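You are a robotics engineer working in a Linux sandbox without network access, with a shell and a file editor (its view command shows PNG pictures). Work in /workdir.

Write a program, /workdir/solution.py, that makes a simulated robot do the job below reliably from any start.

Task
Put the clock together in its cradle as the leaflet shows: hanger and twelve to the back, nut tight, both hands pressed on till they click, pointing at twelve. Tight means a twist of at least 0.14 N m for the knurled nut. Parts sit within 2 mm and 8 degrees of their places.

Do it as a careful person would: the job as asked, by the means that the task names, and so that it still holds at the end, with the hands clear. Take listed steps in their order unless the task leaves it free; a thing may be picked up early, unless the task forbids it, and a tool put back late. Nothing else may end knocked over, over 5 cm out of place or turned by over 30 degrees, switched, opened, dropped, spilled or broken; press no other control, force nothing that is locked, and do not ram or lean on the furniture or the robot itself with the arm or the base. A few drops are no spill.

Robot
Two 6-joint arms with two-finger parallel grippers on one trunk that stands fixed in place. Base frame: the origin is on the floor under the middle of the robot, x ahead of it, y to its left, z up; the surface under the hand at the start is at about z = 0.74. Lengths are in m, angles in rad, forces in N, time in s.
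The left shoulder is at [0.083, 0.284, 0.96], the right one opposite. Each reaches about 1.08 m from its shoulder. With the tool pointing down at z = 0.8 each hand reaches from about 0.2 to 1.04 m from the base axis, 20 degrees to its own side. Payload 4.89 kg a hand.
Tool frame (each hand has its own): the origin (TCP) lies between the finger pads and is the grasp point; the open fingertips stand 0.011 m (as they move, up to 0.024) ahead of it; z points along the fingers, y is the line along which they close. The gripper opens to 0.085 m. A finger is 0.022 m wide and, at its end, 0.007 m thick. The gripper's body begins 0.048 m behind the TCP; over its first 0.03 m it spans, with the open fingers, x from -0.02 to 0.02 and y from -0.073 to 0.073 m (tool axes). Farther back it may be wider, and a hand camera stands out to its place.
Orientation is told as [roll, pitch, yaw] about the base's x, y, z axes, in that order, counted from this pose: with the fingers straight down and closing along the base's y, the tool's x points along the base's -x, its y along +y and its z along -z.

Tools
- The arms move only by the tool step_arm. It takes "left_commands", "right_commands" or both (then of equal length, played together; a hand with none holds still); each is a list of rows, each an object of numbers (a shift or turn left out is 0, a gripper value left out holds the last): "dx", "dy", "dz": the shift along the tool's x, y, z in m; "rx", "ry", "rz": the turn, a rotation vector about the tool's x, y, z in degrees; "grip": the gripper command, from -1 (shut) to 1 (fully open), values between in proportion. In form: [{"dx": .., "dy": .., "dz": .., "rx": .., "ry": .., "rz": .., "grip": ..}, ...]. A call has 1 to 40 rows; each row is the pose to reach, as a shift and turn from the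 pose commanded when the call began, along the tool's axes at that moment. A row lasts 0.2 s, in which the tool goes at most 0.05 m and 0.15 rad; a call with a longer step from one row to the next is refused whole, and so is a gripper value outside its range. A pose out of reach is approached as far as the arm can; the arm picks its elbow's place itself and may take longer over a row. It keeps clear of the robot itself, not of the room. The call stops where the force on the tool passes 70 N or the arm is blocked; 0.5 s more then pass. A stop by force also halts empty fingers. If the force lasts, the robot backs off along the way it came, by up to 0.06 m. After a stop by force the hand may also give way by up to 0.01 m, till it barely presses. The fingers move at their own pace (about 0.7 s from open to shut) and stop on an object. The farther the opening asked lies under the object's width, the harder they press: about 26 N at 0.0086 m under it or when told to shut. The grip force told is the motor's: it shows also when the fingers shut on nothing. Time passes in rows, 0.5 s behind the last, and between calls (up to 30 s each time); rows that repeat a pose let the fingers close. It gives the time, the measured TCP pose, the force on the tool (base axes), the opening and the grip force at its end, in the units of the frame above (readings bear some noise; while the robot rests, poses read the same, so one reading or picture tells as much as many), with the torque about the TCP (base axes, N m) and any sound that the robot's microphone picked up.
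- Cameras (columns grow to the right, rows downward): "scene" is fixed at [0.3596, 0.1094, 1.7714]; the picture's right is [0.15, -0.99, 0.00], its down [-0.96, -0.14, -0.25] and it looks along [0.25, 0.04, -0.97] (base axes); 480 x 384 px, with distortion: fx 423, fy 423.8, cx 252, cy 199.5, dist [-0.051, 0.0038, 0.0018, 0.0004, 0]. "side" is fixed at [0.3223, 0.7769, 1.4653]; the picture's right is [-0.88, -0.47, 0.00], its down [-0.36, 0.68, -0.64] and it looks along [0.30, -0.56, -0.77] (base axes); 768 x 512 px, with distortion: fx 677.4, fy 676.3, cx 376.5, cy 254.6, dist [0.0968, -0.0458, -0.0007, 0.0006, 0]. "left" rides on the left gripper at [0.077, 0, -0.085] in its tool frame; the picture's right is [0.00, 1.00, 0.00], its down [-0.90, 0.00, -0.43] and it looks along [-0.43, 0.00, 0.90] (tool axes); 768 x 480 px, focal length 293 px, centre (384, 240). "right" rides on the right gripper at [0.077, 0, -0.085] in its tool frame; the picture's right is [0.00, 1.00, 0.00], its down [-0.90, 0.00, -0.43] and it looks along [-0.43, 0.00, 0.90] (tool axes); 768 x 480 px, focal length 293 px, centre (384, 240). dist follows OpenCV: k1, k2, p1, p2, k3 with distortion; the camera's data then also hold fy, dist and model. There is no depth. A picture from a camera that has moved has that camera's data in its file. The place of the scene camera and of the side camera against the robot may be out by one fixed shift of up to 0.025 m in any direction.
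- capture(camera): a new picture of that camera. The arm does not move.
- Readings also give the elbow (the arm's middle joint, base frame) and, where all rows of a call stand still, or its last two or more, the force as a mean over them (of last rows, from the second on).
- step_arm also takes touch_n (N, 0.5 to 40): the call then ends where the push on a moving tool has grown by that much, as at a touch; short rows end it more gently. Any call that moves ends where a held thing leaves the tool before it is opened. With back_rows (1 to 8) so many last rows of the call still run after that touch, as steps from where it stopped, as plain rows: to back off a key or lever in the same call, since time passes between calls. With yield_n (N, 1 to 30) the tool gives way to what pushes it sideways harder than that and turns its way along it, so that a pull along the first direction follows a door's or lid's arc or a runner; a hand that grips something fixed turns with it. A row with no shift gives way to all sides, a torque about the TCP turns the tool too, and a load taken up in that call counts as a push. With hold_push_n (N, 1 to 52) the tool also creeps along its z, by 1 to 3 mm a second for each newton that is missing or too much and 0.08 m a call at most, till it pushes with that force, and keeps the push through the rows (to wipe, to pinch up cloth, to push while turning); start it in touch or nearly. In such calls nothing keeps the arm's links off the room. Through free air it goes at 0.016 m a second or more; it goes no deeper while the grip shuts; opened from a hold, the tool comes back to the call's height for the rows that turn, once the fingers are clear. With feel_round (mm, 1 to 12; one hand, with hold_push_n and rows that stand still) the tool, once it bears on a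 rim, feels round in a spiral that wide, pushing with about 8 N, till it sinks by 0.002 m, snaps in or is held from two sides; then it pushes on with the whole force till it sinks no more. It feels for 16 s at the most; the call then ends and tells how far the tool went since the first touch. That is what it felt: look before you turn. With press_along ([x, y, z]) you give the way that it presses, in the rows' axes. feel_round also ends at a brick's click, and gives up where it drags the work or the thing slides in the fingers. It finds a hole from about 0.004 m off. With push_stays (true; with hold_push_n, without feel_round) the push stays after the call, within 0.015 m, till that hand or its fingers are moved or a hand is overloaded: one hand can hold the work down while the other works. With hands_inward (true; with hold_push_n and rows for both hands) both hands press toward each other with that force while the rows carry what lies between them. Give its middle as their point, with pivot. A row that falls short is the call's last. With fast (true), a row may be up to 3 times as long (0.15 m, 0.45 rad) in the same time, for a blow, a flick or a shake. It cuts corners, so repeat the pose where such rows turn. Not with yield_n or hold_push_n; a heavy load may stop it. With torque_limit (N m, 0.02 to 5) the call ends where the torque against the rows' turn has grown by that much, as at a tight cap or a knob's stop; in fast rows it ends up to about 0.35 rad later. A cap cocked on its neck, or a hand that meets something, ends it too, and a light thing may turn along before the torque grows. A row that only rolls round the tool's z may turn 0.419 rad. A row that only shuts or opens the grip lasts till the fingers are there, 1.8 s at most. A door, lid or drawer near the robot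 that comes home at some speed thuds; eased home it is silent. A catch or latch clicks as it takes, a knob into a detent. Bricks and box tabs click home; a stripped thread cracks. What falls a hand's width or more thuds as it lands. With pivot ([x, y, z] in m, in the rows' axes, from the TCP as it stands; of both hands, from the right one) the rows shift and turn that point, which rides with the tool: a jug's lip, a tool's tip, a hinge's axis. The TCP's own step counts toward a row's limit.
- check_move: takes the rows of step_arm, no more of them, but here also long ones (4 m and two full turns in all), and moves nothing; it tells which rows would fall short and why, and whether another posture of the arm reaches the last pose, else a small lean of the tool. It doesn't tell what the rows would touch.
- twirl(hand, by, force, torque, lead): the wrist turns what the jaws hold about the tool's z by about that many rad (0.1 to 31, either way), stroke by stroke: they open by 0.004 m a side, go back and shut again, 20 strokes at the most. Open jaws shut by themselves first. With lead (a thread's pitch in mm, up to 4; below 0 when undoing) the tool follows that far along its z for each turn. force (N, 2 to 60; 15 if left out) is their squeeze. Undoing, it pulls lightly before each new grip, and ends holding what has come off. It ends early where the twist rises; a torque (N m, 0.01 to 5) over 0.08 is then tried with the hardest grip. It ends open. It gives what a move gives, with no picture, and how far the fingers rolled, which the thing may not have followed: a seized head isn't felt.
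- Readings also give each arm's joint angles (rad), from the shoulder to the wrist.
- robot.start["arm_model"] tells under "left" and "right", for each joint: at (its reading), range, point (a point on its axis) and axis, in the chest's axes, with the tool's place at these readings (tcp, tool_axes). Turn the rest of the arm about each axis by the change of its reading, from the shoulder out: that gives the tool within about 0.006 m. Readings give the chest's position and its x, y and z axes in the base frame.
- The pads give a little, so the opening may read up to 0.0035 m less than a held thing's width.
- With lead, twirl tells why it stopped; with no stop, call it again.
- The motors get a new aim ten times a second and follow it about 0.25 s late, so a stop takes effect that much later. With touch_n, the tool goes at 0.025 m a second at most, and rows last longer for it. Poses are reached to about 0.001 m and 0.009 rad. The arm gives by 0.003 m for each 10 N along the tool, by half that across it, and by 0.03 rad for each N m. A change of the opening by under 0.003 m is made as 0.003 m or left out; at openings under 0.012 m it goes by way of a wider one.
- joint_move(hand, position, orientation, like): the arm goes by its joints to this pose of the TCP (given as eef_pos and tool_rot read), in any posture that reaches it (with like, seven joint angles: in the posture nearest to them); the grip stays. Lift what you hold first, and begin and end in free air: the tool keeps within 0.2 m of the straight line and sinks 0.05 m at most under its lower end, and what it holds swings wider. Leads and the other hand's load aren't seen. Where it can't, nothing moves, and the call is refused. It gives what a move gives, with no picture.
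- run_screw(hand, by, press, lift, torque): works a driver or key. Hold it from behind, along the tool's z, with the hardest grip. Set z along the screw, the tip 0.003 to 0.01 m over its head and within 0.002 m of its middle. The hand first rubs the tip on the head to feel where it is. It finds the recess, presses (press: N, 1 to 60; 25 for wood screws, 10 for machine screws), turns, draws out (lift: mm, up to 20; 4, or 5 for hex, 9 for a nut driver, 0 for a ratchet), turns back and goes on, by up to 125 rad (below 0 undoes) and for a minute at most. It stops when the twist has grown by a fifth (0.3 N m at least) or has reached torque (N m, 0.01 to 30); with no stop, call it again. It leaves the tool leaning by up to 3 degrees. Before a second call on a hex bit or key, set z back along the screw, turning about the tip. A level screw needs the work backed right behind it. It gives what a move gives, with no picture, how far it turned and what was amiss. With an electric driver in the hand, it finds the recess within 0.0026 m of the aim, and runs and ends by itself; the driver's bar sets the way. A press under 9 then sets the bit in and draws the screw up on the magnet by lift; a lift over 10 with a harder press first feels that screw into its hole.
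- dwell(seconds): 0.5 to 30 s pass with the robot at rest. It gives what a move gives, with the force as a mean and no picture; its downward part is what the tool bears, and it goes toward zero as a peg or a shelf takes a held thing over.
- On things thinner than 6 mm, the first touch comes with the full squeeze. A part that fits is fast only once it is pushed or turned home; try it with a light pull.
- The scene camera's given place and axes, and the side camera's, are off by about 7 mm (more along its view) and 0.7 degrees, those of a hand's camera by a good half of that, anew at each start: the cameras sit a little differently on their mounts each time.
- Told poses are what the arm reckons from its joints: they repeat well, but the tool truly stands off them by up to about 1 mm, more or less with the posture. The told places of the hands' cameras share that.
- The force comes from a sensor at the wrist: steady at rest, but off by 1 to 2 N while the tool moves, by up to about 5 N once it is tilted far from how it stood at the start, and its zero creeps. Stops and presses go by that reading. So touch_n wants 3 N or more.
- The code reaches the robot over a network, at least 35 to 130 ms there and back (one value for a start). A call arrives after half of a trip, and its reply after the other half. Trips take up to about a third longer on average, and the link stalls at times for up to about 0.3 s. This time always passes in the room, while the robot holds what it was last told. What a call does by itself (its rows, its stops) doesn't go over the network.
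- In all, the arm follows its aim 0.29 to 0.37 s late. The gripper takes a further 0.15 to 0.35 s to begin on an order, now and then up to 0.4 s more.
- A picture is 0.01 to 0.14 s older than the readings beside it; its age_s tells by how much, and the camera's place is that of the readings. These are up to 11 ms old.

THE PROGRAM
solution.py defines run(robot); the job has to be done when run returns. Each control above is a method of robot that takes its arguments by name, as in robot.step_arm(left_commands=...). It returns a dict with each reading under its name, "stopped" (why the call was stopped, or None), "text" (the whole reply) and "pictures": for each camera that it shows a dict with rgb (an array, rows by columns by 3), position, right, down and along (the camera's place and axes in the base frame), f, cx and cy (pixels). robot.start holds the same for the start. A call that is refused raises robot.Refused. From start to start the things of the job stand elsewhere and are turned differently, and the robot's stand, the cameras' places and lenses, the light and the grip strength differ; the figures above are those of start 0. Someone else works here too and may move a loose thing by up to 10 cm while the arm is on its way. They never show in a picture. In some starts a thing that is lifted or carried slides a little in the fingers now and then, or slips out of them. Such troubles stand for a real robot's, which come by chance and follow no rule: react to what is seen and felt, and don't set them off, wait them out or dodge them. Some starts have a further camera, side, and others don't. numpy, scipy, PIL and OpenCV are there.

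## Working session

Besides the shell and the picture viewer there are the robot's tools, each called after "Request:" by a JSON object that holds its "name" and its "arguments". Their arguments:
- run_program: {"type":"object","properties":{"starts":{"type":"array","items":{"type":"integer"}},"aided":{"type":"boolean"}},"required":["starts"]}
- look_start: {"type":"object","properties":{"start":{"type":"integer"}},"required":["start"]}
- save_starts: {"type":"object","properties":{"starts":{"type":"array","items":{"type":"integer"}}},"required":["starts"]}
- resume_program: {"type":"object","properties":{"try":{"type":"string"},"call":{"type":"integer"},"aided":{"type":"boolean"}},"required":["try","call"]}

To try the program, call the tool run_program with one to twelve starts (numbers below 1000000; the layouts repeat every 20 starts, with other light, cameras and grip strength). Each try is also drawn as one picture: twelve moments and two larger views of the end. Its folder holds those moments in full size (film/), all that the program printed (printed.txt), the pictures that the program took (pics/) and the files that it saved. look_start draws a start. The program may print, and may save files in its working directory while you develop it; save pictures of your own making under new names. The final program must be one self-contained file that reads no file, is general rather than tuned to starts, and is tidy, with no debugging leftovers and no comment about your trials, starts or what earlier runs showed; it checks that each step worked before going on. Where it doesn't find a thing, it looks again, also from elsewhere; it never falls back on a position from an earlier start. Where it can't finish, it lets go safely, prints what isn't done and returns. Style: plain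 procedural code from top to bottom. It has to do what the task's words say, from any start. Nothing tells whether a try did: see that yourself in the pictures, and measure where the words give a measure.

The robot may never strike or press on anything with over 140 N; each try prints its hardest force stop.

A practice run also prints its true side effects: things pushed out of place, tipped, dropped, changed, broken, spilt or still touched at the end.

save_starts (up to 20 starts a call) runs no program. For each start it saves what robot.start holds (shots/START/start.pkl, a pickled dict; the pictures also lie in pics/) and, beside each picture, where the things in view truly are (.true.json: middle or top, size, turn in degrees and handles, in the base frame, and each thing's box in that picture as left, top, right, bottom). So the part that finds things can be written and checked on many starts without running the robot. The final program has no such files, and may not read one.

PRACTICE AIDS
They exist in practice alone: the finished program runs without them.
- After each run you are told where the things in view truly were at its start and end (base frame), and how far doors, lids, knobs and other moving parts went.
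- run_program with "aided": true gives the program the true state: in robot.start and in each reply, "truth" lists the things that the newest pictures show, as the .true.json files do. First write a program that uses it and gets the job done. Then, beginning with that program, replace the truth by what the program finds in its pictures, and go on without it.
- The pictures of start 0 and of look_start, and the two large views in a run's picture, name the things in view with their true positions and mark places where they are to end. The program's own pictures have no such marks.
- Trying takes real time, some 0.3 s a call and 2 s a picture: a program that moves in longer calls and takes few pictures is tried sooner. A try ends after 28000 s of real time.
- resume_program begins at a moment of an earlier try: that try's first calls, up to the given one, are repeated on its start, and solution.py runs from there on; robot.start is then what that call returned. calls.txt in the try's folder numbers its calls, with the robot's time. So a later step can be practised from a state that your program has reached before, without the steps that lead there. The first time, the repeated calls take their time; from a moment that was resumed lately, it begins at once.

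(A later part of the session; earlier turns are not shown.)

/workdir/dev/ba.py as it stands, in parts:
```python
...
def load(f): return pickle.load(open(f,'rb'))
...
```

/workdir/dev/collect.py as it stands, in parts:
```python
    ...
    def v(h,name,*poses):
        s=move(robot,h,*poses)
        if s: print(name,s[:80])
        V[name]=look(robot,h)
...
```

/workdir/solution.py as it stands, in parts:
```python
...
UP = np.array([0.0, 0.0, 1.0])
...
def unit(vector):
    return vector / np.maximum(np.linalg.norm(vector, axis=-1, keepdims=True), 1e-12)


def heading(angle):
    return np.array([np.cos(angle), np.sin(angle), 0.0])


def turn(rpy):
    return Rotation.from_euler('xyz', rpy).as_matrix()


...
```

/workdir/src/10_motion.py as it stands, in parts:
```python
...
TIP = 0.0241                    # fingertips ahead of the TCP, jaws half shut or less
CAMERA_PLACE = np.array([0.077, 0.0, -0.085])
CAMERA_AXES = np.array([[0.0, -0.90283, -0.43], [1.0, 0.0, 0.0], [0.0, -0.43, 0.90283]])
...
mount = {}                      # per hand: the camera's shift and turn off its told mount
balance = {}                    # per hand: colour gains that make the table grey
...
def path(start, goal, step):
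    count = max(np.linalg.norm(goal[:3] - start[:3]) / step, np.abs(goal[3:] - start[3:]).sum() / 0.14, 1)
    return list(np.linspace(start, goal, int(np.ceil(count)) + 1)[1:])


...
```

Request:
{"name": "run_program", "arguments": {"starts": [1,2,4,7,10,11,14,16,18,19], "aided": true}}

```text
start 1: the program ran to its end; ended at 148 s after 95 calls; force stops 0; side effects: none; picture: runs/007_start1/film.png
truly, at the start (base frame, m): clock movement middle [0.603, 0.015, 0.763], turned 23.0 degrees; rubber washer middle [0.492, -0.085, 0.756], turned -95.0 degrees; poured clock face middle [0.53, 0.257, 0.818], turned -86.0 degrees; brass washer middle [0.488, -0.14, 0.756], turned -95.0 degrees; knurled nut middle [0.425, -0.277, 0.744], turned -167.0 degrees; hour hand middle [0.598, -0.119, 0.758], turned -95.0 degrees; minute hand middle [0.604, -0.18, 0.758], turned -95.0 degrees; dial rest middle [0.53, 0.257, 0.777], turned -114.0 degrees; clock parts board middle [0.555, -0.146, 0.747], turned -95.0 degrees; leaflet middle [0.847, 0.188, 0.873], turned -103.0 degrees
truly, at the end (base frame, m): clock movement middle [0.603, 0.015, 0.763], turned 23.0 degrees; rubber washer middle [0.492, -0.085, 0.756], turned -95.0 degrees; poured clock face middle [0.53, 0.257, 0.818], turned -86.0 degrees; brass washer middle [0.488, -0.14, 0.756], turned -95.0 degrees; knurled nut middle [0.425, -0.277, 0.744], turned -167.0 degrees; hour hand middle [0.598, -0.119, 0.758], turned -95.0 degrees; minute hand middle [0.604, -0.18, 0.758], turned -95.0 degrees; clock parts board middle [0.555, -0.146, 0.747], turned -95.0 degrees; dial rest middle [0.53, 0.257, 0.777], turned -114.0 degrees

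start 2: the program ran to its end; ended at 154 s after 95 calls; force stops 0; side effects: none; picture: runs/007_start2/film.png
truly, at the start (base frame, m): clock movement middle [0.531, 0.123, 0.763], turned -18.0 degrees; rubber washer middle [0.593, -0.028, 0.756], turned -120.0 degrees; poured clock face middle [0.645, 0.463, 0.818], turned -63.0 degrees; brass washer middle [0.565, -0.076, 0.756], turned -120.0 degrees; knurled nut middle [0.59, -0.277, 0.744], turned -137.0 degrees; hour hand middle [0.674, -0.104, 0.758], turned -120.0 degrees; minute hand middle [0.653, -0.162, 0.758], turned -120.0 degrees; clock parts board middle [0.624, -0.11, 0.747], turned -120.0 degrees; dial rest middle [0.645, 0.463, 0.777], turned -91.0 degrees
truly, at the end (base frame, m): clock movement middle [0.531, 0.123, 0.763], turned -18.0 degrees; rubber washer middle [0.593, -0.028, 0.756], turned -120.0 degrees; poured clock face middle [0.645, 0.463, 0.818], turned -63.0 degrees; brass washer middle [0.565, -0.076, 0.756], turned -120.0 degrees; knurled nut middle [0.59, -0.277, 0.744], turned -137.0 degrees; hour hand middle [0.674, -0.104, 0.758], turned -120.0 degrees; minute hand middle [0.653, -0.162, 0.758], turned -120.0 degrees; clock parts board middle [0.624, -0.11, 0.747], turned -120.0 degrees; dial rest middle [0.645, 0.463, 0.777], turned -91.0 degrees

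start 4: the program ran to its end; ended at 160 s after 95 calls; force stops 0; side effects: none; picture: runs/007_start4/film.png
truly, at the start (base frame, m): clock movement middle [0.761, 0.035, 0.763], turned 16.0 degrees; rubber washer middle [0.571, -0.209, 0.756], turned -69.0 degrees; poured clock face middle [0.618, 0.271, 0.818], turned -77.0 degrees; brass washer middle [0.59, -0.261, 0.756], turned -69.0 degrees; knurled nut middle [0.655, -0.451, 0.744], turned -143.0 degrees; hour hand middle [0.681, -0.194, 0.758], turned -69.0 degrees; minute hand middle [0.713, -0.246, 0.758], turned -69.0 degrees; dial rest middle [0.618, 0.271, 0.777], turned -105.0 degrees; clock parts board middle [0.654, -0.236, 0.747], turned -69.0 degrees; leaflet middle [0.963, -0.035, 0.873], turned -83.0 degrees
truly, at the end (base frame, m): clock movement middle [0.761, 0.035, 0.763], turned 16.0 degrees; rubber washer middle [0.571, -0.209, 0.756], turned -69.0 degrees; poured clock face middle [0.618, 0.271, 0.818], turned -77.0 degrees; brass washer middle [0.59, -0.261, 0.756], turned -69.0 degrees; knurled nut middle [0.655, -0.451, 0.744], turned -143.0 degrees; hour hand middle [0.681, -0.194, 0.758], turned -69.0 degrees; minute hand middle [0.713, -0.246, 0.758], turned -69.0 degrees; clock parts board middle [0.654, -0.236, 0.747], turned -69.0 degrees; leaflet middle [0.963, -0.035, 0.873], turned -83.0 degrees

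start 7: the program ran to its end; ended at 153 s after 95 calls; force stops 0; side effects: none; picture: runs/007_start7/film.png
truly, at the start (base frame, m): clock movement middle [0.607, 0.099, 0.763], turned 30.0 degrees; rubber washer middle [0.508, -0.24, 0.756], turned -92.0 degrees; poured clock face middle [0.577, 0.266, 0.818], turned -28.0 degrees; brass washer middle [0.506, -0.295, 0.756], turned -92.0 degrees; knurled nut middle [0.714, -0.336, 0.744], turned -38.0 degrees; hour hand middle [0.616, -0.269, 0.758], turned -92.0 degrees; minute hand middle [0.624, -0.33, 0.758], turned -92.0 degrees; dial rest middle [0.577, 0.266, 0.777], turned -56.0 degrees; clock parts board middle [0.574, -0.298, 0.747], turned -92.0 degrees
truly, at the end (base frame, m): clock movement middle [0.607, 0.099, 0.763], turned 30.0 degrees; rubber washer middle [0.508, -0.24, 0.756], turned -92.0 degrees; poured clock face middle [0.577, 0.266, 0.818], turned -28.0 degrees; brass washer middle [0.506, -0.295, 0.756], turned -92.0 degrees; knurled nut middle [0.714, -0.336, 0.744], turned -38.0 degrees; hour hand middle [0.616, -0.269, 0.758], turned -92.0 degrees; minute hand middle [0.624, -0.33, 0.758], turned -92.0 degrees; clock parts board middle [0.574, -0.298, 0.747], turned -92.0 degrees

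start 10: the program ran to its end; ended at 152 s after 95 calls; force stops 0; side effects: none; picture: runs/007_start10/film.png
truly, at the start (base frame, m): clock movement middle [0.722, -0.145, 0.763], turned 135.0 degrees; rubber washer middle [0.503, -0.319, 0.756], turned -90.0 degrees; poured clock face middle [0.641, 0.192, 0.818], turned -59.0 degrees; brass washer middle [0.503, -0.374, 0.756], turned -90.0 degrees; knurled nut middle [0.711, -0.55, 0.744], turned -9.0 degrees; hour hand middle [0.611, -0.345, 0.758], turned -90.0 degrees; minute hand middle [0.622, -0.405, 0.758], turned -90.0 degrees; clock parts board middle [0.571, -0.374, 0.747], turned -90.0 degrees; dial rest middle [0.641, 0.192, 0.777], turned -87.0 degrees
truly, at the end (base frame, m): clock movement middle [0.722, -0.145, 0.763], turned 135.0 degrees; rubber washer middle [0.503, -0.319, 0.756], turned -90.0 degrees; poured clock face middle [0.641, 0.192, 0.818], turned -59.0 degrees; brass washer middle [0.503, -0.374, 0.756], turned -90.0 degrees; knurled nut middle [0.711, -0.55, 0.744], turned -9.0 degrees; hour hand middle [0.611, -0.345, 0.758], turned -90.0 degrees; minute hand middle [0.622, -0.405, 0.758], turned -90.0 degrees; clock parts board middle [0.571, -0.374, 0.747], turned -90.0 degrees

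start 11: the program ran to its end; ended at 153 s after 95 calls; force stops 0; side effects: none; picture: runs/007_start11/film.png
truly, at the start (base frame, m): clock movement middle [0.801, 0.066, 0.763], turned 6.0 degrees; rubber washer middle [0.777, -0.1, 0.756], turned -96.0 degrees; poured clock face middle [0.662, 0.362, 0.818], turned -89.0 degrees; brass washer middle [0.771, -0.154, 0.756], turned -96.0 degrees; knurled nut middle [0.628, -0.28, 0.744], turned 147.0 degrees; hour hand middle [0.882, -0.136, 0.758], turned -96.0 degrees; minute hand middle [0.887, -0.197, 0.758], turned -96.0 degrees; dial rest middle [0.662, 0.362, 0.777], turned -117.0 degrees
truly, at the end (base frame, m): clock movement middle [0.801, 0.066, 0.763], turned 6.0 degrees; rubber washer middle [0.777, -0.1, 0.756], turned -96.0 degrees; poured clock face middle [0.662, 0.362, 0.818], turned -89.0 degrees; brass washer middle [0.771, -0.154, 0.756], turned -96.0 degrees; knurled nut middle [0.628, -0.28, 0.744], turned 147.0 degrees; hour hand middle [0.882, -0.136, 0.758], turned -96.0 degrees; minute hand middle [0.887, -0.197, 0.758], turned -96.0 degrees; clock parts board middle [0.839, -0.162, 0.747], turned -96.0 degrees; dial rest middle [0.662, 0.362, 0.777], turned -117.0 degrees
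Kr6 fell short

start 14: the program ran to its end; ended at 162 s after 95 calls; force stops 0; side effects: none; picture: runs/007_start14/film.png
truly, at the start (base frame, m): clock movement middle [0.853, -0.009, 0.763], turned -58.0 degrees; rubber washer middle [0.644, -0.165, 0.756], turned -96.0 degrees; poured clock face middle [0.732, 0.29, 0.818], turned -92.0 degrees; brass washer middle [0.638, -0.22, 0.756], turned -96.0 degrees; knurled nut middle [0.711, -0.388, 0.744], turned -8.0 degrees; hour hand middle [0.749, -0.202, 0.758], turned -96.0 degrees; minute hand middle [0.754, -0.262, 0.758], turned -96.0 degrees; clock parts board middle [0.706, -0.227, 0.747], turned -96.0 degrees
truly, at the end (base frame, m): clock movement middle [0.853, -0.009, 0.763], turned -58.0 degrees; rubber washer middle [0.644, -0.165, 0.756], turned -96.0 degrees; poured clock face middle [0.732, 0.29, 0.818], turned -92.0 degrees; brass washer middle [0.638, -0.22, 0.756], turned -96.0 degrees; knurled nut middle [0.771, -0.367, 0.744], turned 3.0 degrees; hour hand middle [0.749, -0.202, 0.758], turned -96.0 degrees; minute hand middle [0.754, -0.262, 0.758], turned -96.0 degrees; clock parts board middle [0.706, -0.227, 0.747], turned -96.0 degrees

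start 16: the program ran to its end; ended at 150 s after 95 calls; force stops 0; side effects: none; picture: runs/007_start16/film.png
truly, at the start (base frame, m): clock movement middle [0.742, 0.191, 0.763], turned -98.0 degrees; rubber washer middle [0.704, -0.089, 0.756], turned -114.0 degrees; poured clock face middle [0.604, 0.272, 0.818], turned -75.0 degrees; brass washer middle [0.682, -0.139, 0.756], turned -114.0 degrees; knurled nut middle [0.524, -0.41, 0.744], turned 149.0 degrees; hour hand middle [0.793, -0.156, 0.758], turned -114.0 degrees; minute hand middle [0.779, -0.215, 0.758], turned -114.0 degrees; dial rest middle [0.604, 0.272, 0.777], turned -103.0 degrees; clock parts board middle [0.744, -0.167, 0.747], turned -114.0 degrees; leaflet middle [0.921, 0.183, 0.873], turned -93.0 degrees
truly, at the end (base frame, m): clock movement middle [0.742, 0.191, 0.763], turned -98.0 degrees; rubber washer middle [0.704, -0.089, 0.756], turned -114.0 degrees; poured clock face middle [0.604, 0.272, 0.818], turned -75.0 degrees; brass washer middle [0.682, -0.139, 0.756], turned -114.0 degrees; knurled nut middle [0.524, -0.41, 0.744], turned 149.0 degrees; hour hand middle [0.793, -0.156, 0.758], turned -114.0 degrees; minute hand middle [0.779, -0.215, 0.758], turned -114.0 degrees; clock parts board middle [0.744, -0.167, 0.747], turned -114.0 degrees; leaflet middle [0.921, 0.183, 0.873], turned -93.0 degrees

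start 18: the program ran to its end; ended at 148 s after 95 calls; force stops 0; side effects: none; picture: runs/007_start18/film.png
truly, at the start (base frame, m): clock movement middle [0.521, 0.013, 0.763], turned 139.0 degrees; rubber washer middle [0.598, -0.135, 0.756], turned -99.0 degrees; poured clock face middle [0.527, 0.448, 0.818], turned -98.0 degrees; brass washer middle [0.59, -0.19, 0.756], turned -99.0 degrees; knurled nut middle [0.409, -0.175, 0.744], turned 81.0 degrees; hour hand middle [0.701, -0.178, 0.758], turned -99.0 degrees; minute hand middle [0.703, -0.239, 0.758], turned -99.0 degrees; clock parts board middle [0.657, -0.201, 0.747], turned -99.0 degrees; leaflet middle [0.817, 0.215, 0.873], turned -110.0 degrees; dial rest middle [0.527, 0.448, 0.777], turned -126.0 degrees
truly, at the end (base frame, m): clock movement middle [0.521, 0.013, 0.763], turned 139.0 degrees; rubber washer middle [0.598, -0.135, 0.756], turned -99.0 degrees; poured clock face middle [0.527, 0.448, 0.818], turned -98.0 degrees; brass washer middle [0.59, -0.19, 0.756], turned -99.0 degrees; knurled nut middle [0.409, -0.175, 0.744], turned 81.0 degrees; hour hand middle [0.701, -0.178, 0.758], turned -99.0 degrees; minute hand middle [0.703, -0.239, 0.758], turned -99.0 degrees; clock parts board middle [0.657, -0.201, 0.747], turned -99.0 degrees; dial rest middle [0.527, 0.448, 0.777], turned -126.0 degrees

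start 19: the program ran to its end; ended at 150 s after 95 calls; force stops 0; side effects: none; picture: runs/007_start19/film.png
truly, at the start (base frame, m): clock movement middle [0.71, 0.079, 0.763], turned -64.0 degrees; rubber washer middle [0.548, -0.071, 0.756], turned -73.0 degrees; poured clock face middle [0.638, 0.34, 0.818], turned -39.0 degrees; brass washer middle [0.564, -0.124, 0.756], turned -73.0 degrees; knurled nut middle [0.576, -0.283, 0.744], turned -136.0 degrees; hour hand middle [0.659, -0.063, 0.758], turned -73.0 degrees; minute hand middle [0.687, -0.117, 0.758], turned -73.0 degrees; clock parts board middle [0.629, -0.103, 0.747], turned -73.0 degrees
truly, at the end (base frame, m): clock movement middle [0.71, 0.079, 0.763], turned -64.0 degrees; rubber washer middle [0.548, -0.071, 0.756], turned -73.0 degrees; poured clock face middle [0.638, 0.34, 0.818], turned -39.0 degrees; brass washer middle [0.564, -0.124, 0.756], turned -73.0 degrees; knurled nut middle [0.576, -0.283, 0.744], turned -136.0 degrees; hour hand middle [0.659, -0.063, 0.758], turned -73.0 degrees; minute hand middle [0.687, -0.117, 0.758], turned -73.0 degrees; clock parts board middle [0.629, -0.103, 0.747], turned -73.0 degrees; leaflet middle [0.969, 0.069, 0.873], turned -75.0 degrees; dial rest middle [0.638, 0.34, 0.777], turned -67.0 degrees
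```

```bash
cd /workdir; cat > src/20_camera.py <<'E'


def camera(view, error=None):
    """Place and axes of the camera that took this view."""
    error = mount[view['hand']] if error is None else error
    return (view['place'] + view['axes'] @ (CAMERA_PLACE + error[:3]),
            view['axes'] @ Rotation.from_rotvec(error[3:]).as_matrix() @ CAMERA_AXES)


def project(view, points, error=None):
    place, axes = camera(view, error)
    local = (points - place) @ axes
    return local[..., :2] / np.maximum(local[..., 2:], 1e-3) * view['f'] + view['centre']


def sample(image, pixels):
    grid = pixels.astype(np.float32).reshape(len(pixels), -1, 2)
    values = cv2.remap(image, grid, None, cv2.INTER_LINEAR, borderMode=cv2.BORDER_REPLICATE)
    return values.reshape(pixels.shape[:-1] + image.shape[2:])


def colours(view):
    """The picture with its colour cast taken out."""
    if 'colours' not in view:
        view['colours'] = view['rgb'].astype(np.float32) * balance[view['hand']]
    return view['colours']


def set_balance(hand, views):
    """Most of what a survey shows is grey table."""
    pixels = np.concatenate([v['rgb'][20:280:4, 100:-100:4].reshape(-1, 3) for v in views]).astype(float) + 1
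    grey = np.median(pixels / pixels.mean(1, keepdims=True), 0)
    balance[hand] = (1 / 255 / grey).astype(np.float32)


def clear_of_gripper(view):
    """Mask of the picture's pixels that show neither the fingers nor the gripper's body."""
    if 'clear' not in view:
        mask = np.full(view['rgb'].shape[:2], 255, np.uint8)
        half = view['opening'] / 2
        tip = TIP - 0.013 * max(0.0, (half - 0.02) / 0.0225) ** 2
        margin = 0.0007 if mount[view['hand']].any() else 0.005
        finger = [(0.011, half - margin, tip + margin), (0.011, half + 0.008 + margin, tip + margin),
                  (0.012, half + 0.016 + margin, tip - 0.03), (0.012, half - margin, tip - 0.04)]
        linkage = [(0.016, half + 0.003, tip - 0.03), (0.02, half + 0.036, tip - 0.03),
                   (0.02, 0.08, -0.055), (0.02, min(half, 0.012), -0.05)]
        body = [(0.02, -0.08, -0.042), (0.02, 0.08, -0.042), (0.02, 0.08, -0.07), (0.02, -0.08, -0.07)]
        for part in (finger, linkage, body):
            for side in (-1, 1):
                corners = np.array([(sign * x, side * y, z) for x, y, z in part for sign in (-1, 1)])
                pixels = project(view, view['place'] + corners @ view['axes'].T)
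                cv2.fillConvexPoly(mask, cv2.convexHull(np.round(pixels).astype(np.int32)), 0)
        mask[:3], mask[-3:], mask[:, :3], mask[:, -3:] = 0, 0, 0, 0
        view['clear'] = mask
    return view['clear']


def plan_view(view, middle, reach, cell):
    """The view redrawn from straight above on the level of middle: rows along x, columns along y."""
    count = int(reach / cell)
    steps = np.arange(-count, count + 1) * cell
    grid = middle + steps[:, None, None] * [1, 0, 0] + steps[None, :, None] * [0, 1, 0]
    pixels = project(view, grid)
    return sample(colours(view), pixels), sample(clear_of_gripper(view), pixels) > 250
E
cat > dev/lib.py <<'E'
import glob,pickle,os
for f in sorted(glob.glob('/workdir/src/[1-4]*.py')): exec(compile(open(f).read(),f,'exec'))
DATA={int(f.split('start')[1].split('/')[0]):f for f in sorted(glob.glob('/workdir/runs/00[67]_*/data.pkl'))}
def get(s):
    d=pickle.load(open(DATA[s],'rb')); V=d['V']
    for h in ['left','right']:
        mount[h]=np.zeros(6); set_balance(h,[V['S%s%d'%(h[0],i)] for i in range(4)])
    if os.path.exists(f'/workdir/dev/mount{s}.pkl'): mount.update(pickle.load(open(f'/workdir/dev/mount{s}.pkl','rb')))
    return V,d['T'],d['C']
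def u8(im): return np.clip(im[::-1,::-1,::-1]*255,0,255).astype('u1').copy()
def grid(ims,cols,name='a'):
    ims=list(ims)
    while len(ims)%cols: ims.append(np.zeros_like(ims[0]))
    cv2.imwrite(f'/workdir/v/{name}.png',np.vstack([np.hstack(ims[i:i+cols]) for i in range(0,len(ims),cols)]))
E
cat > dev/t1.py <<'E'
exec(open('dev/lib.py').read())
out=[]
for s in sorted(DATA):
    V,T,C=get(s); P=np.array(T['knurled nut']['centre'])+[0,0,.0035]
    row=[u8(plan_view(V[n],P,0.03,0.0004)[0]) for n in ['Sr0','Sr1','Sr2','Sr3','nut0','nut2']]
    out+=row
grid(out,12)
V,T,C=get(1); ims=[]
for n in ['Sr0','hour2']:
    im=colours(V[n]).copy(); im[clear_of_gripper(V[n])==0,0]+=0.3; ims.append(u8(im))
grid(ims,2,'b')
E
python3 dev/t1.py
```

```text
(no output)
```

View /workdir/v/a.png

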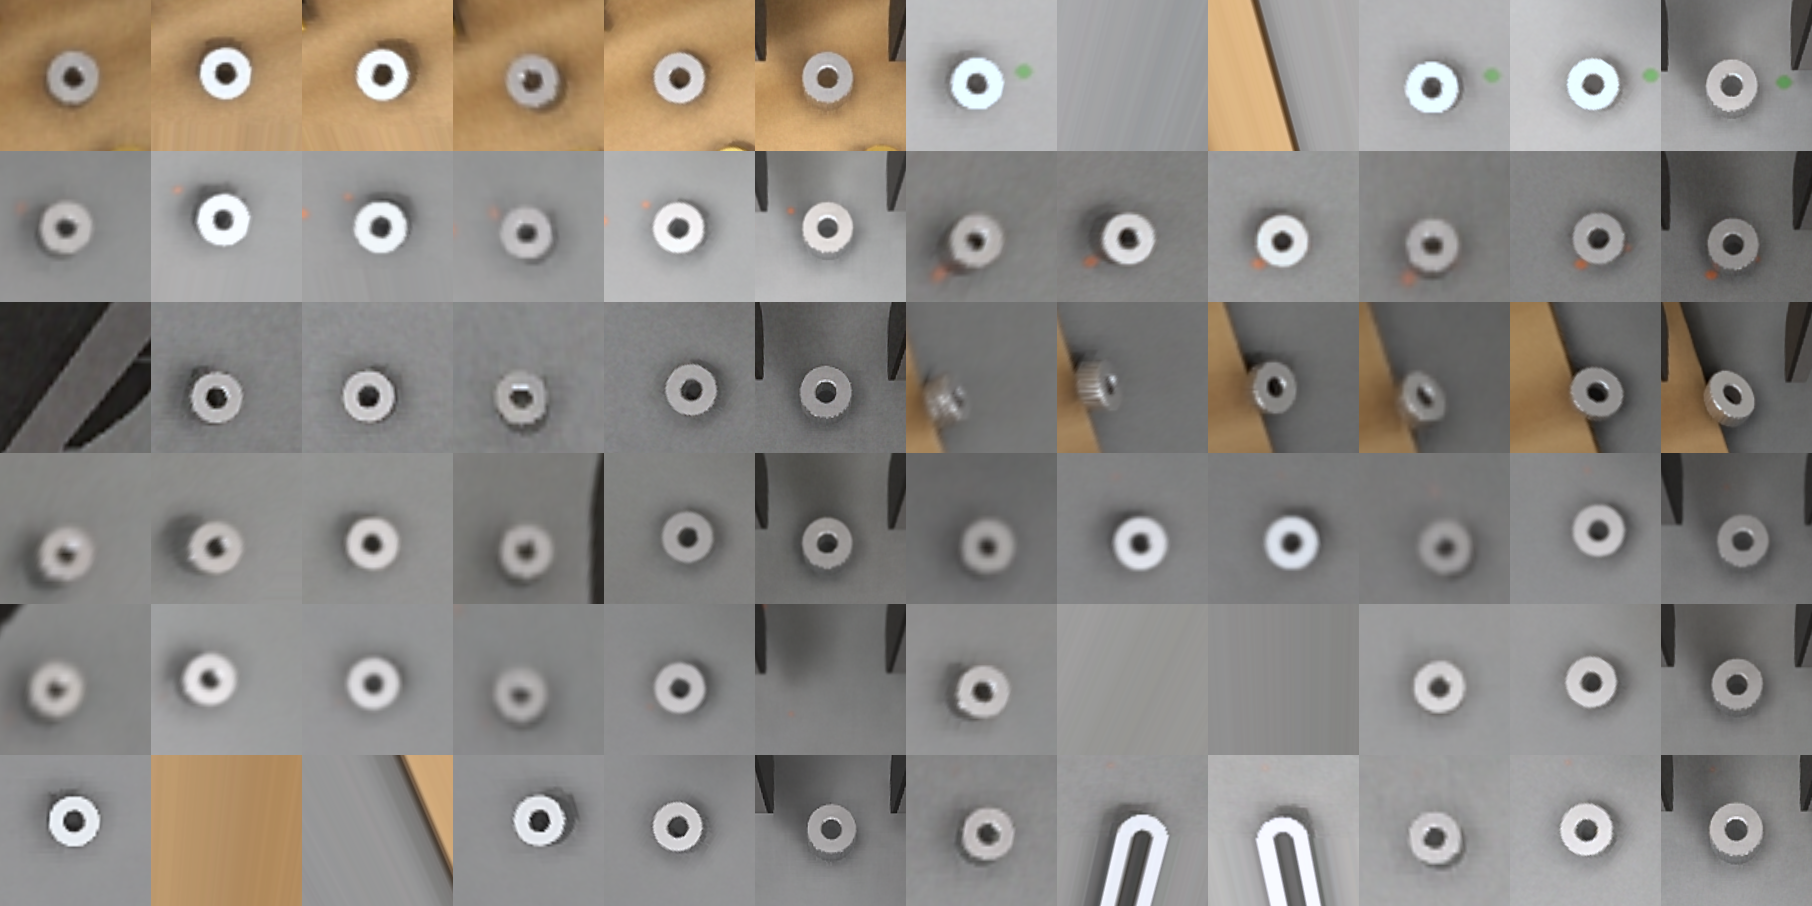

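View /workdir/v/b.png

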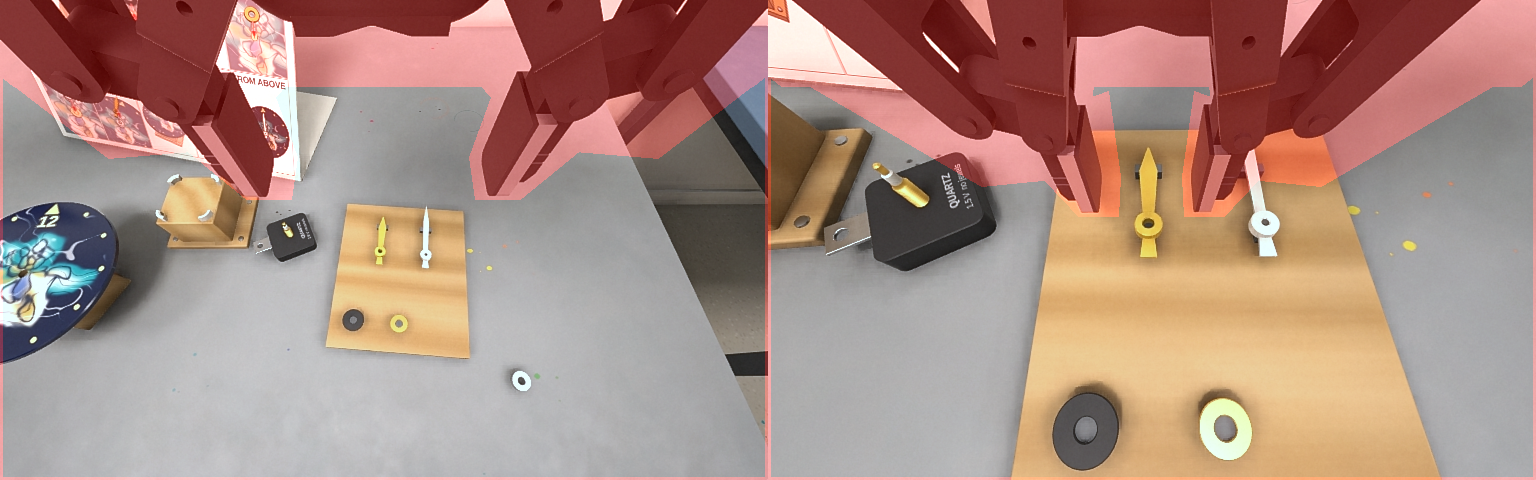

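```bash
cd /workdir
cat > src/30_shapes.py <<'E'


# The parts. Each has its origin in the middle of its top face and its x axis toward
# the hanger, the twelve or the tip. Outlines are given in mm.

def frame(place, axes=np.eye(3)):
    matrix = np.eye(4)
    matrix[:3, :3], matrix[:3, 3] = axes, place
    return matrix


def placed(pose, points):
    return points @ pose[:3, :3].T + pose[:3, 3]


def yaw_of(pose):
    return np.arctan2(pose[1, 0], pose[0, 0])


def tilt_of(pose):
    return np.arccos(np.clip(pose[2, 2], -1, 1))


def arc(radius, middle=(0, 0), first=0.0, last=360.0, count=24):
    angles = np.radians(np.linspace(first, last, count + 1))
    return np.c_[np.cos(angles), np.sin(angles)] * radius + middle


def rounded_square(half, radius):
    signs = ((1, 1), (-1, 1), (-1, -1), (1, -1))
    corners = [arc(radius, np.multiply(s, half - radius), 90 * i, 90 * i + 90, 6) for i, s in enumerate(signs)]
    return np.vstack(corners + [corners[0][:1]])


def trace(line, z, gap):
    """Evenly spaced points along a line, and the normals to the right of its way."""
    line = np.asarray(line, float)
    length = np.r_[0, np.cumsum(np.linalg.norm(np.diff(line, axis=0), axis=1))]
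    count = max(2, int(length[-1] / gap))
    at = (np.arange(count) + 0.5) * length[-1] / count
    points, ahead, behind = (np.c_[np.interp(at + d, length, line[:, 0]), np.interp(at + d, length, line[:, 1])]
                             for d in (0, gap / 3, -gap / 3))
    way = unit(ahead - behind)
    return np.c_[points, np.full(count, z)] / 1000, np.c_[way[:, 1], -way[:, 0], np.zeros(count)]


def wall(line, top, bottom, gap=1.0, crease=False):
    """Edges of an upright wall: its top shows where it faces away (1), its foot where it faces the camera (-1)."""
    edges = [(*trace(line, top, gap), 0 if crease else 1)]
    return edges if bottom is None else edges + [(*trace(line, bottom, gap), -1)]


def spots(lines, z=0.0, gap=2.0):
    return np.vstack([trace(line, z, gap)[0] for line in lines])


def circle(radius, middle=(0, 0)):
    return arc(radius, middle, count=72)


def leanings(yaws=(0,), lean=0.0):
    flat = [turn([0, 0, np.radians(yaw)]) for yaw in yaws]
    return np.array(flat + [Rotation.from_rotvec(lean * heading(a)).as_matrix()
                            for a in np.arange(12 if lean else 0) * np.pi / 6])


def ring_shape(colour, outer, inner, height):
    face = spots([circle(inner + 1.8), circle((inner + outer) / 2), circle(outer - 1.6)])
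    cues = [(colour, face, spots([circle(outer + 1.8), circle(outer + 3.5)]))]
    if colour != 'dark':
        cues.append((colour, face, spots([circle(1.0), circle(inner - 1.7)], gap=1.0)))
    thick = height > 3
    edges = wall(circle(outer), -0.2, 0.2 - height, 0.7, thick)
    edges += wall(circle(inner)[::-1], -0.2, None if thick else 0.2 - height, 0.7, thick)
    return {'cues': cues, 'edges': edges, 'turns': leanings(lean=0.55), 'round': True,
            'radius': outer / 1000, 'height': height / 1000}


def hand_shape(colour, hole, root, waist, widest, length):
    upper = np.array([(length, 0.4), (waist, widest), (6.6, root)])
    tail = np.array([(-6.6, 3.2), (-18, 4.2), (-18, -4.2), (-6.6, -3.2)])
    blade = np.vstack([upper[::-1] * [1, -1], upper])
    edges = wall(blade, -1.9, -4.1, 1.5) + wall(tail, -1.9, -4.1)
    edges += wall(circle(7.1), -0.2, None, 0.5, True) + wall(circle(hole)[::-1], -0.1, None, 0.6, True)
    for first in (40, 220):
        edges += wall(arc(7.1, first=first, last=first + 100), -0.2, -5.8, 0.7)[1:]
    cues = [(colour, spots([circle(5.0)]), spots([arc(10.5, first=a, last=a + 100) for a in (40, 220)]))]
    for first, last in ((-16, -9), (9, length / 2), (length / 2, length - 10)):
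        inside = spots([[(first, y), (last, y)] for y in (-1, 1)], -2)
        cues.append((colour, inside, spots([[(first, y), (last, y)] for y in (-8.5, 8.5)], -2)))
    return {'cues': cues, 'edges': edges, 'turns': leanings(range(0, 360, 3)), 'radius': 0.0072, 'height': 0.006}


def movement_shape():
    hanger = [(28, -8.9), (50, -8.9), (50, 8.9), (28, 8.9)]
    body = spots([rounded_square(25, 6), rounded_square(20, 5)], gap=5)
    bush = np.array([(0, 0, z / 1000) for z in range(2, 15, 2)])
    sides = [[(25, -16), (25, 16)], [(-25, -16), (-25, 16)], [(-16, 25), (16, 25)], [(-16, -25), (16, -25)]]
    cues = [('dark', body, spots([rounded_square(37, 14)], -8, 5)), ('yellow', bush, body),
            ('dark', spots(sides, gap=4), spots([arc(2.5, (x, y), count=4) for x in (-30, 30) for y in (-30, 30)]))]
    return {'cues': cues[:2], 'edges': wall(rounded_square(28, 7.5), -0.3, -15.7, 1.5), 'posts': SHAFT,
            'hanger': wall(hanger, -0.5, -1.8) + wall(circle(3.9, (42, 0))[::-1], -0.5, -1.8),
            'turns': leanings(range(0, 90, 5)), 'radius': 0.004, 'height': 0.016}


def cradle_shape():
    edges, clips = wall(rounded_square(33.7, 1.5), -0.4, None, 2.0), []
    for index, signs in enumerate(((1, 1), (-1, 1), (-1, -1), (1, -1))):
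        inner, middle, outer = (arc(r, np.multiply(signs, 20.8), 90 * index, 90 * index + 90) for r in (7.7, 9.7, 11.7))
        edges += wall(np.vstack([outer, inner[::-1], outer[:1]]), 7, 0, 0.8)
        clips.append(middle)
    top = spots([rounded_square(8, 4), rounded_square(20, 14), circle(25)], gap=5)
    return {'cues': [('wood', top, spots([clip], 6.5)) for clip in clips], 'edges': edges,
            'turns': leanings(range(-45, 45, 3))}


def dial_shape():
    hours = [80 * heading(np.pi / 6 * hour)[:2] for hour in range(1, 12)]
    between = [80 * heading(np.pi / 6 * (hour + 0.5))[:2] for hour in range(12)]
    edges = wall(circle(89.9), -0.3, -5.7, 6.0)
    for dot in hours:
        edges += wall(circle(2.7, dot), 0, None, 1.2, True)
    gaps = spots([circle(1.0, middle) for middle in between], gap=3)
    cues = [('dark', spots([circle(86), circle(72)], gap=8), spots([circle(97), circle(101)], -3, 8)),
            ('yellow', spots([circle(0.8, dot) for dot in hours], gap=2), gaps),
            ('yellow', spots([[(73, -4), (73, 4), (75, 3), (75, -3)]], gap=1.5), gaps)]
    return {'cues': cues, 'edges': edges, 'turns': leanings(np.arange(0, 360, 1.5)), 'height': 0.006}


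SHAFT = [(0.0039, 0.002, 0.014), (0.0026, 0.0185, 0.023), (0.00175, 0.0255, 0.029)]    # radius, from, to
SHAPES = {'cradle': cradle_shape(), 'movement': movement_shape(), 'dial': dial_shape(),
          'rubber washer': ring_shape('dark', 13, 4.4, 2), 'brass washer': ring_shape('yellow', 10.5, 4.4, 1.6),
          'nut': ring_shape('pale', 10.4, 4.2, 7),
          'hour hand': hand_shape('yellow', 2.9, 3.3, 35, 5.2, 53),
          'minute hand': hand_shape('pale', 2.0, 3.1, 50, 3.9, 75)}
E
cat > src/40_vision.py <<'E'


def channel(view, name):
    """A picture of one colour quality, scaled so that a clear difference is about 2."""
    if name not in view:
        red, green, blue = cv2.split(cv2.GaussianBlur(colours(view), (0, 0), 0.6))
        most = np.maximum(np.maximum(red, green), blue) + 0.05
        if name == 'dark':
            view[name] = -np.log(most) / 0.14
        elif name == 'pale':
            view[name] = np.log(np.minimum(np.minimum(red, green), blue) + 0.05) / 0.06
        elif name == 'yellow':
            view[name] = np.clip(np.minimum(2 * green - red - blue, red - blue) / most, 0, 0.25) / 0.04
        else:
            view[name] = np.clip((red - blue) / most, 0, 0.4) / 0.07
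    return view[name]


def likeness(view, cues, places, turns):
    """For each pose, how well the colours on and beside the part differ as they should (1 at best)."""
    scores = []
    for name, on, off in cues:
        pixels = project(view, places[:, None] + np.vstack([on, off]) @ turns.transpose(0, 2, 1))
        values = sample(channel(view, name), pixels)
        seen = sample(clear_of_gripper(view), pixels) > 250
        level = (values[:, :len(on)].mean(1) + values[:, len(on):].mean(1)) / 2
        votes = np.tanh(values - level[:, None]) * seen
        scores.append((votes[:, :len(on)].mean(1) - votes[:, len(on):].mean(1)) / 2)
    return (np.min(scores, 0) + np.mean(scores, 0)) / 2


def candidates(view, cues, middle, reach, count):
    """Places on the level of middle where the part's colours, averaged over all its turns, fit best."""
    name, on, off = cues[0]
    size = np.linalg.norm(off[:, :2], axis=1).max()
    cell = np.clip(size / 16, 0.001, 0.002)
    steps = np.arange(-int(reach / cell), int(reach / cell) + 1) * cell
    grid = middle + steps[:, None, None] * [1, 0, 0] + steps[None, :, None] * [0, 1, 0]
    pixels = project(view, grid)
    span = np.arange(-int(size / cell) - 2, int(size / cell) + 3) * cell
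    radii = np.hypot(span[:, None], span[None, :])
    weights = []
    for points in (on, off):
        weight = np.exp(-((radii[..., None] - np.linalg.norm(points[:, :2], axis=1)) / cell) ** 2).sum(2)
        weights.append((weight / weight.sum()).astype(np.float32))
    plan = sample(channel(view, name), pixels)
    inside, outside = (cv2.filter2D(plan, -1, weight) for weight in weights)
    unrest = np.sqrt(np.maximum(cv2.filter2D(plan * plan, -1, weights[0]) - inside ** 2, 0))
    score = (inside - outside) / (unrest + 1.5)
    score[cv2.filter2D((sample(clear_of_gripper(view), pixels) > 250).astype(np.float32), -1, weights[0]) < 0.7] = 0
    peaks = np.argwhere((score == cv2.dilate(score, np.ones((9, 9)))) & (score > 0.25))
    peaks = sorted(peaks, key=lambda peak: -score[tuple(peak)])[:count]
    return [grid[tuple(peak)] for peak in peaks], cell


def detect(view, kind, middle, reach, count=8):
    """Likely poses of a part in one view, as (score, pose), the best first."""
    shape = SHAPES[kind]
    places, cell = candidates(view, shape['cues'], middle, reach, count)
    around = np.array([(x, y, 0) for x in range(-2, 3) for y in range(-2, 3)])
    found = []
    for place in places:
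        turns = shape['turns']
        for step in (2.0 * cell, cell, 0.4 * cell):
            pairs = np.array([(a, t) for a in range(len(around)) for t in range(len(turns))])
            scores = likeness(view, shape['cues'], place + step * around[pairs[:, 0]], turns[pairs[:, 1]])
            order = pairs[np.argsort(-scores)]
            place, turns = place + step * around[order[0, 0]], turns[list(dict.fromkeys(order[:, 1]))[:6]]
        found.append((scores.max(), frame(place, turns[0])))
    return sorted(found, key=lambda item: -item[0])


def shown_edges(view, edges, posts, pose):
    """The points of the part's edges that this view can show, and the ways in which the edges run there."""
    eye = pose[:3, :3].T @ (camera(view)[0] - pose[:3, 3])
    points, ways = [], []
    for spot, normal, side in edges:
        keep = side * np.sum((eye - spot) * normal, axis=1) <= 0
        points.append(spot[keep])
        ways.append(np.cross(UP, normal[keep]))
    for radius, low, high in posts:
        heights = np.arange(low, high, 0.0005)[:, None]
        for sign in (-1, 1):
            points.append(sign * radius * unit(np.cross(UP, eye)) + heights * UP)
            ways.append(np.ones_like(heights) * UP)
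    return np.vstack(points), np.vstack(ways)


def find_edges(view, points, ways, pose, reach):
    """Look across each expected edge for the real one. Gives the points seen, their pixels, normals and strengths."""
    pixels = project(view, placed(pose, points))
    along = unit(project(view, placed(pose, points + 1e-4 * ways)) - pixels)
    keep = sample(clear_of_gripper(view), pixels) > 250
    if not keep.any():
        return points[:0], pixels[:0], pixels[:0], np.zeros(0)
    points, pixels, along = points[keep], pixels[keep], along[keep]
    normal = along[:, ::-1] * [1, -1]
    offsets = np.arange(-reach - 1, reach + 1.01, 0.25)
    line = pixels[:, None] + offsets[:, None] * normal[:, None]
    profile = sum(sample(colours(view), line + shift * along[:, None]) for shift in (-1, 0, 1)) / 3
    slope = np.linalg.norm(profile[:, 6:] - profile[:, :-6], axis=2)
    slope /= np.linalg.norm(profile[:, 6:] + profile[:, :-6], axis=2) ** 0.5 + 0.1
    offsets = offsets[3:-3]
    peak = (slope[:, 1:-1] >= slope[:, :-2]) & (slope[:, 1:-1] > slope[:, 2:])
    merit = peak * slope[:, 1:-1] * np.exp(-(offsets[1:-1] / reach) ** 2)
    rows, best = np.arange(len(points)), merit.argmax(1) + 1
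    before, top, after = slope[rows, best - 1], slope[rows, best], slope[rows, best + 1]
    offset = offsets[best] + 0.125 * np.clip((after - before) / np.maximum(2 * top - before - after, 1e-6), -1, 1)
    strength = np.clip((top - 0.012) / 0.04, 0, 1) * peak.any(1)
    return points, pixels + offset[:, None] * normal, normal, strength


def nudged(pose, change, axes):
    return frame(pose[:3, 3] + axes @ change[:3], Rotation.from_rotvec(axes @ change[3:]).as_matrix() @ pose[:3, :3])


def fit(views, edges, posts, start, spread, axes=np.eye(3), reaches=(4, 3, 2, 1.5)):
    """Refine a pose till the part's edges lie on those in the views.

    spread tells how far start may be off, along and about axes. Gives the pose and the share of edges met.
    """
    change, pose, support = np.zeros(6), start, 0.0
    for reach in reaches:
        hits = [find_edges(view, *shown_edges(view, edges, posts, pose), pose, reach) for view in views]
        strength = np.concatenate([hit[3] for hit in hits])
        if len(strength) < 12:
            return start, 0.0

        def misses(trial):
            at = nudged(start, trial, axes)
            return np.concatenate([np.sum((project(view, placed(at, points)) - pixels) * normal, axis=1)
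                                   for view, (points, pixels, normal, _) in zip(views, hits)])

        for _ in range(4):
            miss = misses(change)
            slopes = np.column_stack([(misses(change + step) - miss) / 1e-6 for step in np.eye(6) * 1e-6])
            weight = strength / (1 + (miss / (0.3 * reach)) ** 2)
            stiffness = slopes.T @ (slopes * weight[:, None]) + np.diag(1 / np.square(spread))
            change = change - np.linalg.solve(stiffness, slopes.T @ (weight * miss) + change / np.square(spread))
        pose = nudged(start, change, axes)
        support = np.mean(strength * np.exp(-(misses(change) / 0.9) ** 2))
    return pose, support
E
cat > dev/t2.py <<'E'
exec(open('dev/lib.py').read())
import time,sys
NM={'movement':'clock movement','dial':'poured clock face','nut':'knurled nut'}
def truth(T,C,k):
    if k=='cradle': return C,0
    t=T[NM.get(k,k)]; a=np.radians(t['yaw']+90); P=np.array(t['centre'],float)
    P=P-{'movement':.011,'hour hand':.0175,'minute hand':.0285}.get(k,0)*heading(a); P[2]=0.756 if k=='movement' else t['centre'][2]+SHAPES[k]['height']/2
    return P,a
LEVEL={'cradle':0.804,'dial':0.821,'movement':0.756,'nut':0.751}
if __name__=='__main__':
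  for k in sys.argv[1:] or SHAPES:
    t0=time.time(); print(k)
    for s in sorted(DATA):
        V,T,C=get(s); P,a=truth(T,C,k); good=[];bad=[0]
        for n in [n for n in V if n[0]=='S']:
            c=camera(V[n])[0]; f=detect(V[n],k,np.r_[c[0]+0.1,c[1],LEVEL.get(k,0.757)],0.36)
            g=[x for x in f if np.linalg.norm(x[1][:2,3]-P[:2])<0.018]
            if g: good.append(int(g[0][0]*100))
            bad+=[int(x[0]*100) for x in f if np.linalg.norm(x[1][:2,3]-P[:2])>=0.018]
        print('  ',s,sorted(good)[::-1][:4],sorted(bad)[::-1][:2],end='')
    print('\n',round((time.time()-t0)/12,1),'s')
E
python3 dev/t2.py
```

```text
cradle
   0 [98, 97, 97, 97] [71, 64]   1 [99, 98, 98, 98] [68, 68]   2 [98, 98, 97, 97] [85, 67]   4 [98, 97, 69, 38] [50, 47]   7 [97, 96, 48] [69, 68]   9 [98, 97, 71] [58, 57]   10 [98, 97, 77] [62, 51]   11 [97, 96, 96, 95] [68, 61]   14 [98, 97, 97, 95] [72, 67]   16 [98, 97, 96, 61] [69, 69]   18 [97, 97, 97, 97] [79, 69]   19 [97, 97, 96, 95] [69, 63]
 1.1 s
movement
   0 [96, 95, 92] [71, 67]   1 [96, 96, 86, 79] [69, 62]   2 [96, 93, 93] [65, 59]   4 [90, 85, 85] [57, 55]   7 [93, 93, 83, 77] [70, 62]   9 [97, 93, 92, 63] [78, 69]   10 [92, 92, 91, 90] [68, 59]   11 [96, 96, 89, 82] [56, 55]   14 [94, 90, 85, 84] [59, 55]   16 [88, 83, 82, 81] [70, 66]   18 [97, 95] [67, 58]   19 [88, 87, 82, 74] [65, 55]
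 0.7 s
dial
   0 [87, 78] [24, 24]   1 [81, 77, 23] [27, 27]   2 [76, 61, 44] [22, 19]   4 [45, 31, 21] [30, 24]   7 [66, 64] [31, 30]   9 [73, 70, 54] [25, 25]   10 [63, 59, 57, 38] [28, 24]   11 [69, 60, 45] [25, 21]   14 [86, 86] [22, 20]   16 [51, 48] [29, 29]   18 [89] [26, 26]   19 [67, 45, 44] [22, 22]
 5.0 s
rubber washer
   0 [99, 96, 93] [71, 67]   1 [99, 97, 95] [68, 67]   2 [98, 98, 97, 96] [66, 65]   4 [98, 97, 91] [66, 63]   7 [98, 97, 93] [65, 64]   9 [98, 96] [67, 66]   10 [98, 94] [68, 65]   11 [97, 97, 94, 91] [76, 66]   14 [97, 95, 94, 94] [70, 69]   16 [98, 98, 95, 94] [65, 65]   18 [99, 96, 95, 95] [67, 67]   19 [99, 98, 94] [82, 82]
 1.1 s
brass washer
   0 [93, 92, 88] [58, 55]   1 [98, 96, 94] [72, 59]   2 [91, 90, 87] [65, 48]   4 [91, 91, 86, 82] [61, 60]   7 [94, 93] [61, 60]   9 [95, 92] [63, 57]   10 [92, 91] [64, 56]   11 [92, 89, 88, 70] [65, 59]   14 [98, 97, 96, 86] [63, 61]   16 [96, 94, 94, 85] [59, 52]   18 [99, 99, 95, 92] [63, 60]   19 [92, 91, 89] [60, 58]
 1.2 s
nut
   0 [99, 99, 99, 99] [68, 55]   1 [99, 97] [82, 77]   2 [99, 99, 97, 97] [68, 57]   4 [99, 99, 99, 98] [88, 82]   7 [99, 99, 93] [81, 74]   9 [98] [80, 78]   10 [99, 72] [88, 73]   11 [99, 99, 99, 96] [69, 66]   14 [99, 99, 93] [90, 84]   16 [99, 97] [82, 62]   18 [99, 99, 99] [98, 81]   19 [98, 98] [77, 65]
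 1.3 s
hour hand
   0 [98, 98, 98, 98] [95, 94]   1 [98, 97, 96, 53] [92, 90]   2 [99, 98, 97, 97] [96, 93]   4 [98, 98, 97, 96] [92, 90]   7 [97, 97, 87, 78] [93, 84]   9 [99, 98, 98, 96] [96, 88]   10 [98, 96, 96, 74] [95, 95]   11 [98, 94, 94, 94] [96, 95]   14 [98, 98, 97, 96] [96, 95]   16 [98, 97, 96, 96] [95, 94]   18 [99, 98, 97, 97] [90, 89]   19 [99, 98, 98, 95] [95, 91]
 2.1 s
minute hand
   0 [99, 99, 99, 99] [63, 63]   1 [99, 99, 99] [79, 74]   2 [99, 99, 99, 99] [77, 74]   4 [99, 99] [82, 76]   7 [99, 99, 75, 73] [78, 67]   9 [99, 99, 99, 99] [78, 75]   10 [99, 99, 95, 76] [77, 71]   11 [99, 99, 97, 76] [74, 61]   14 [99, 99] [63, 60]   16 [99, 99, 99, 99] [74, 71]   18 [99, 99, 99, 99] [75, 74]   19 [99, 99, 99, 99] [65, 63]
 2.4 s
```

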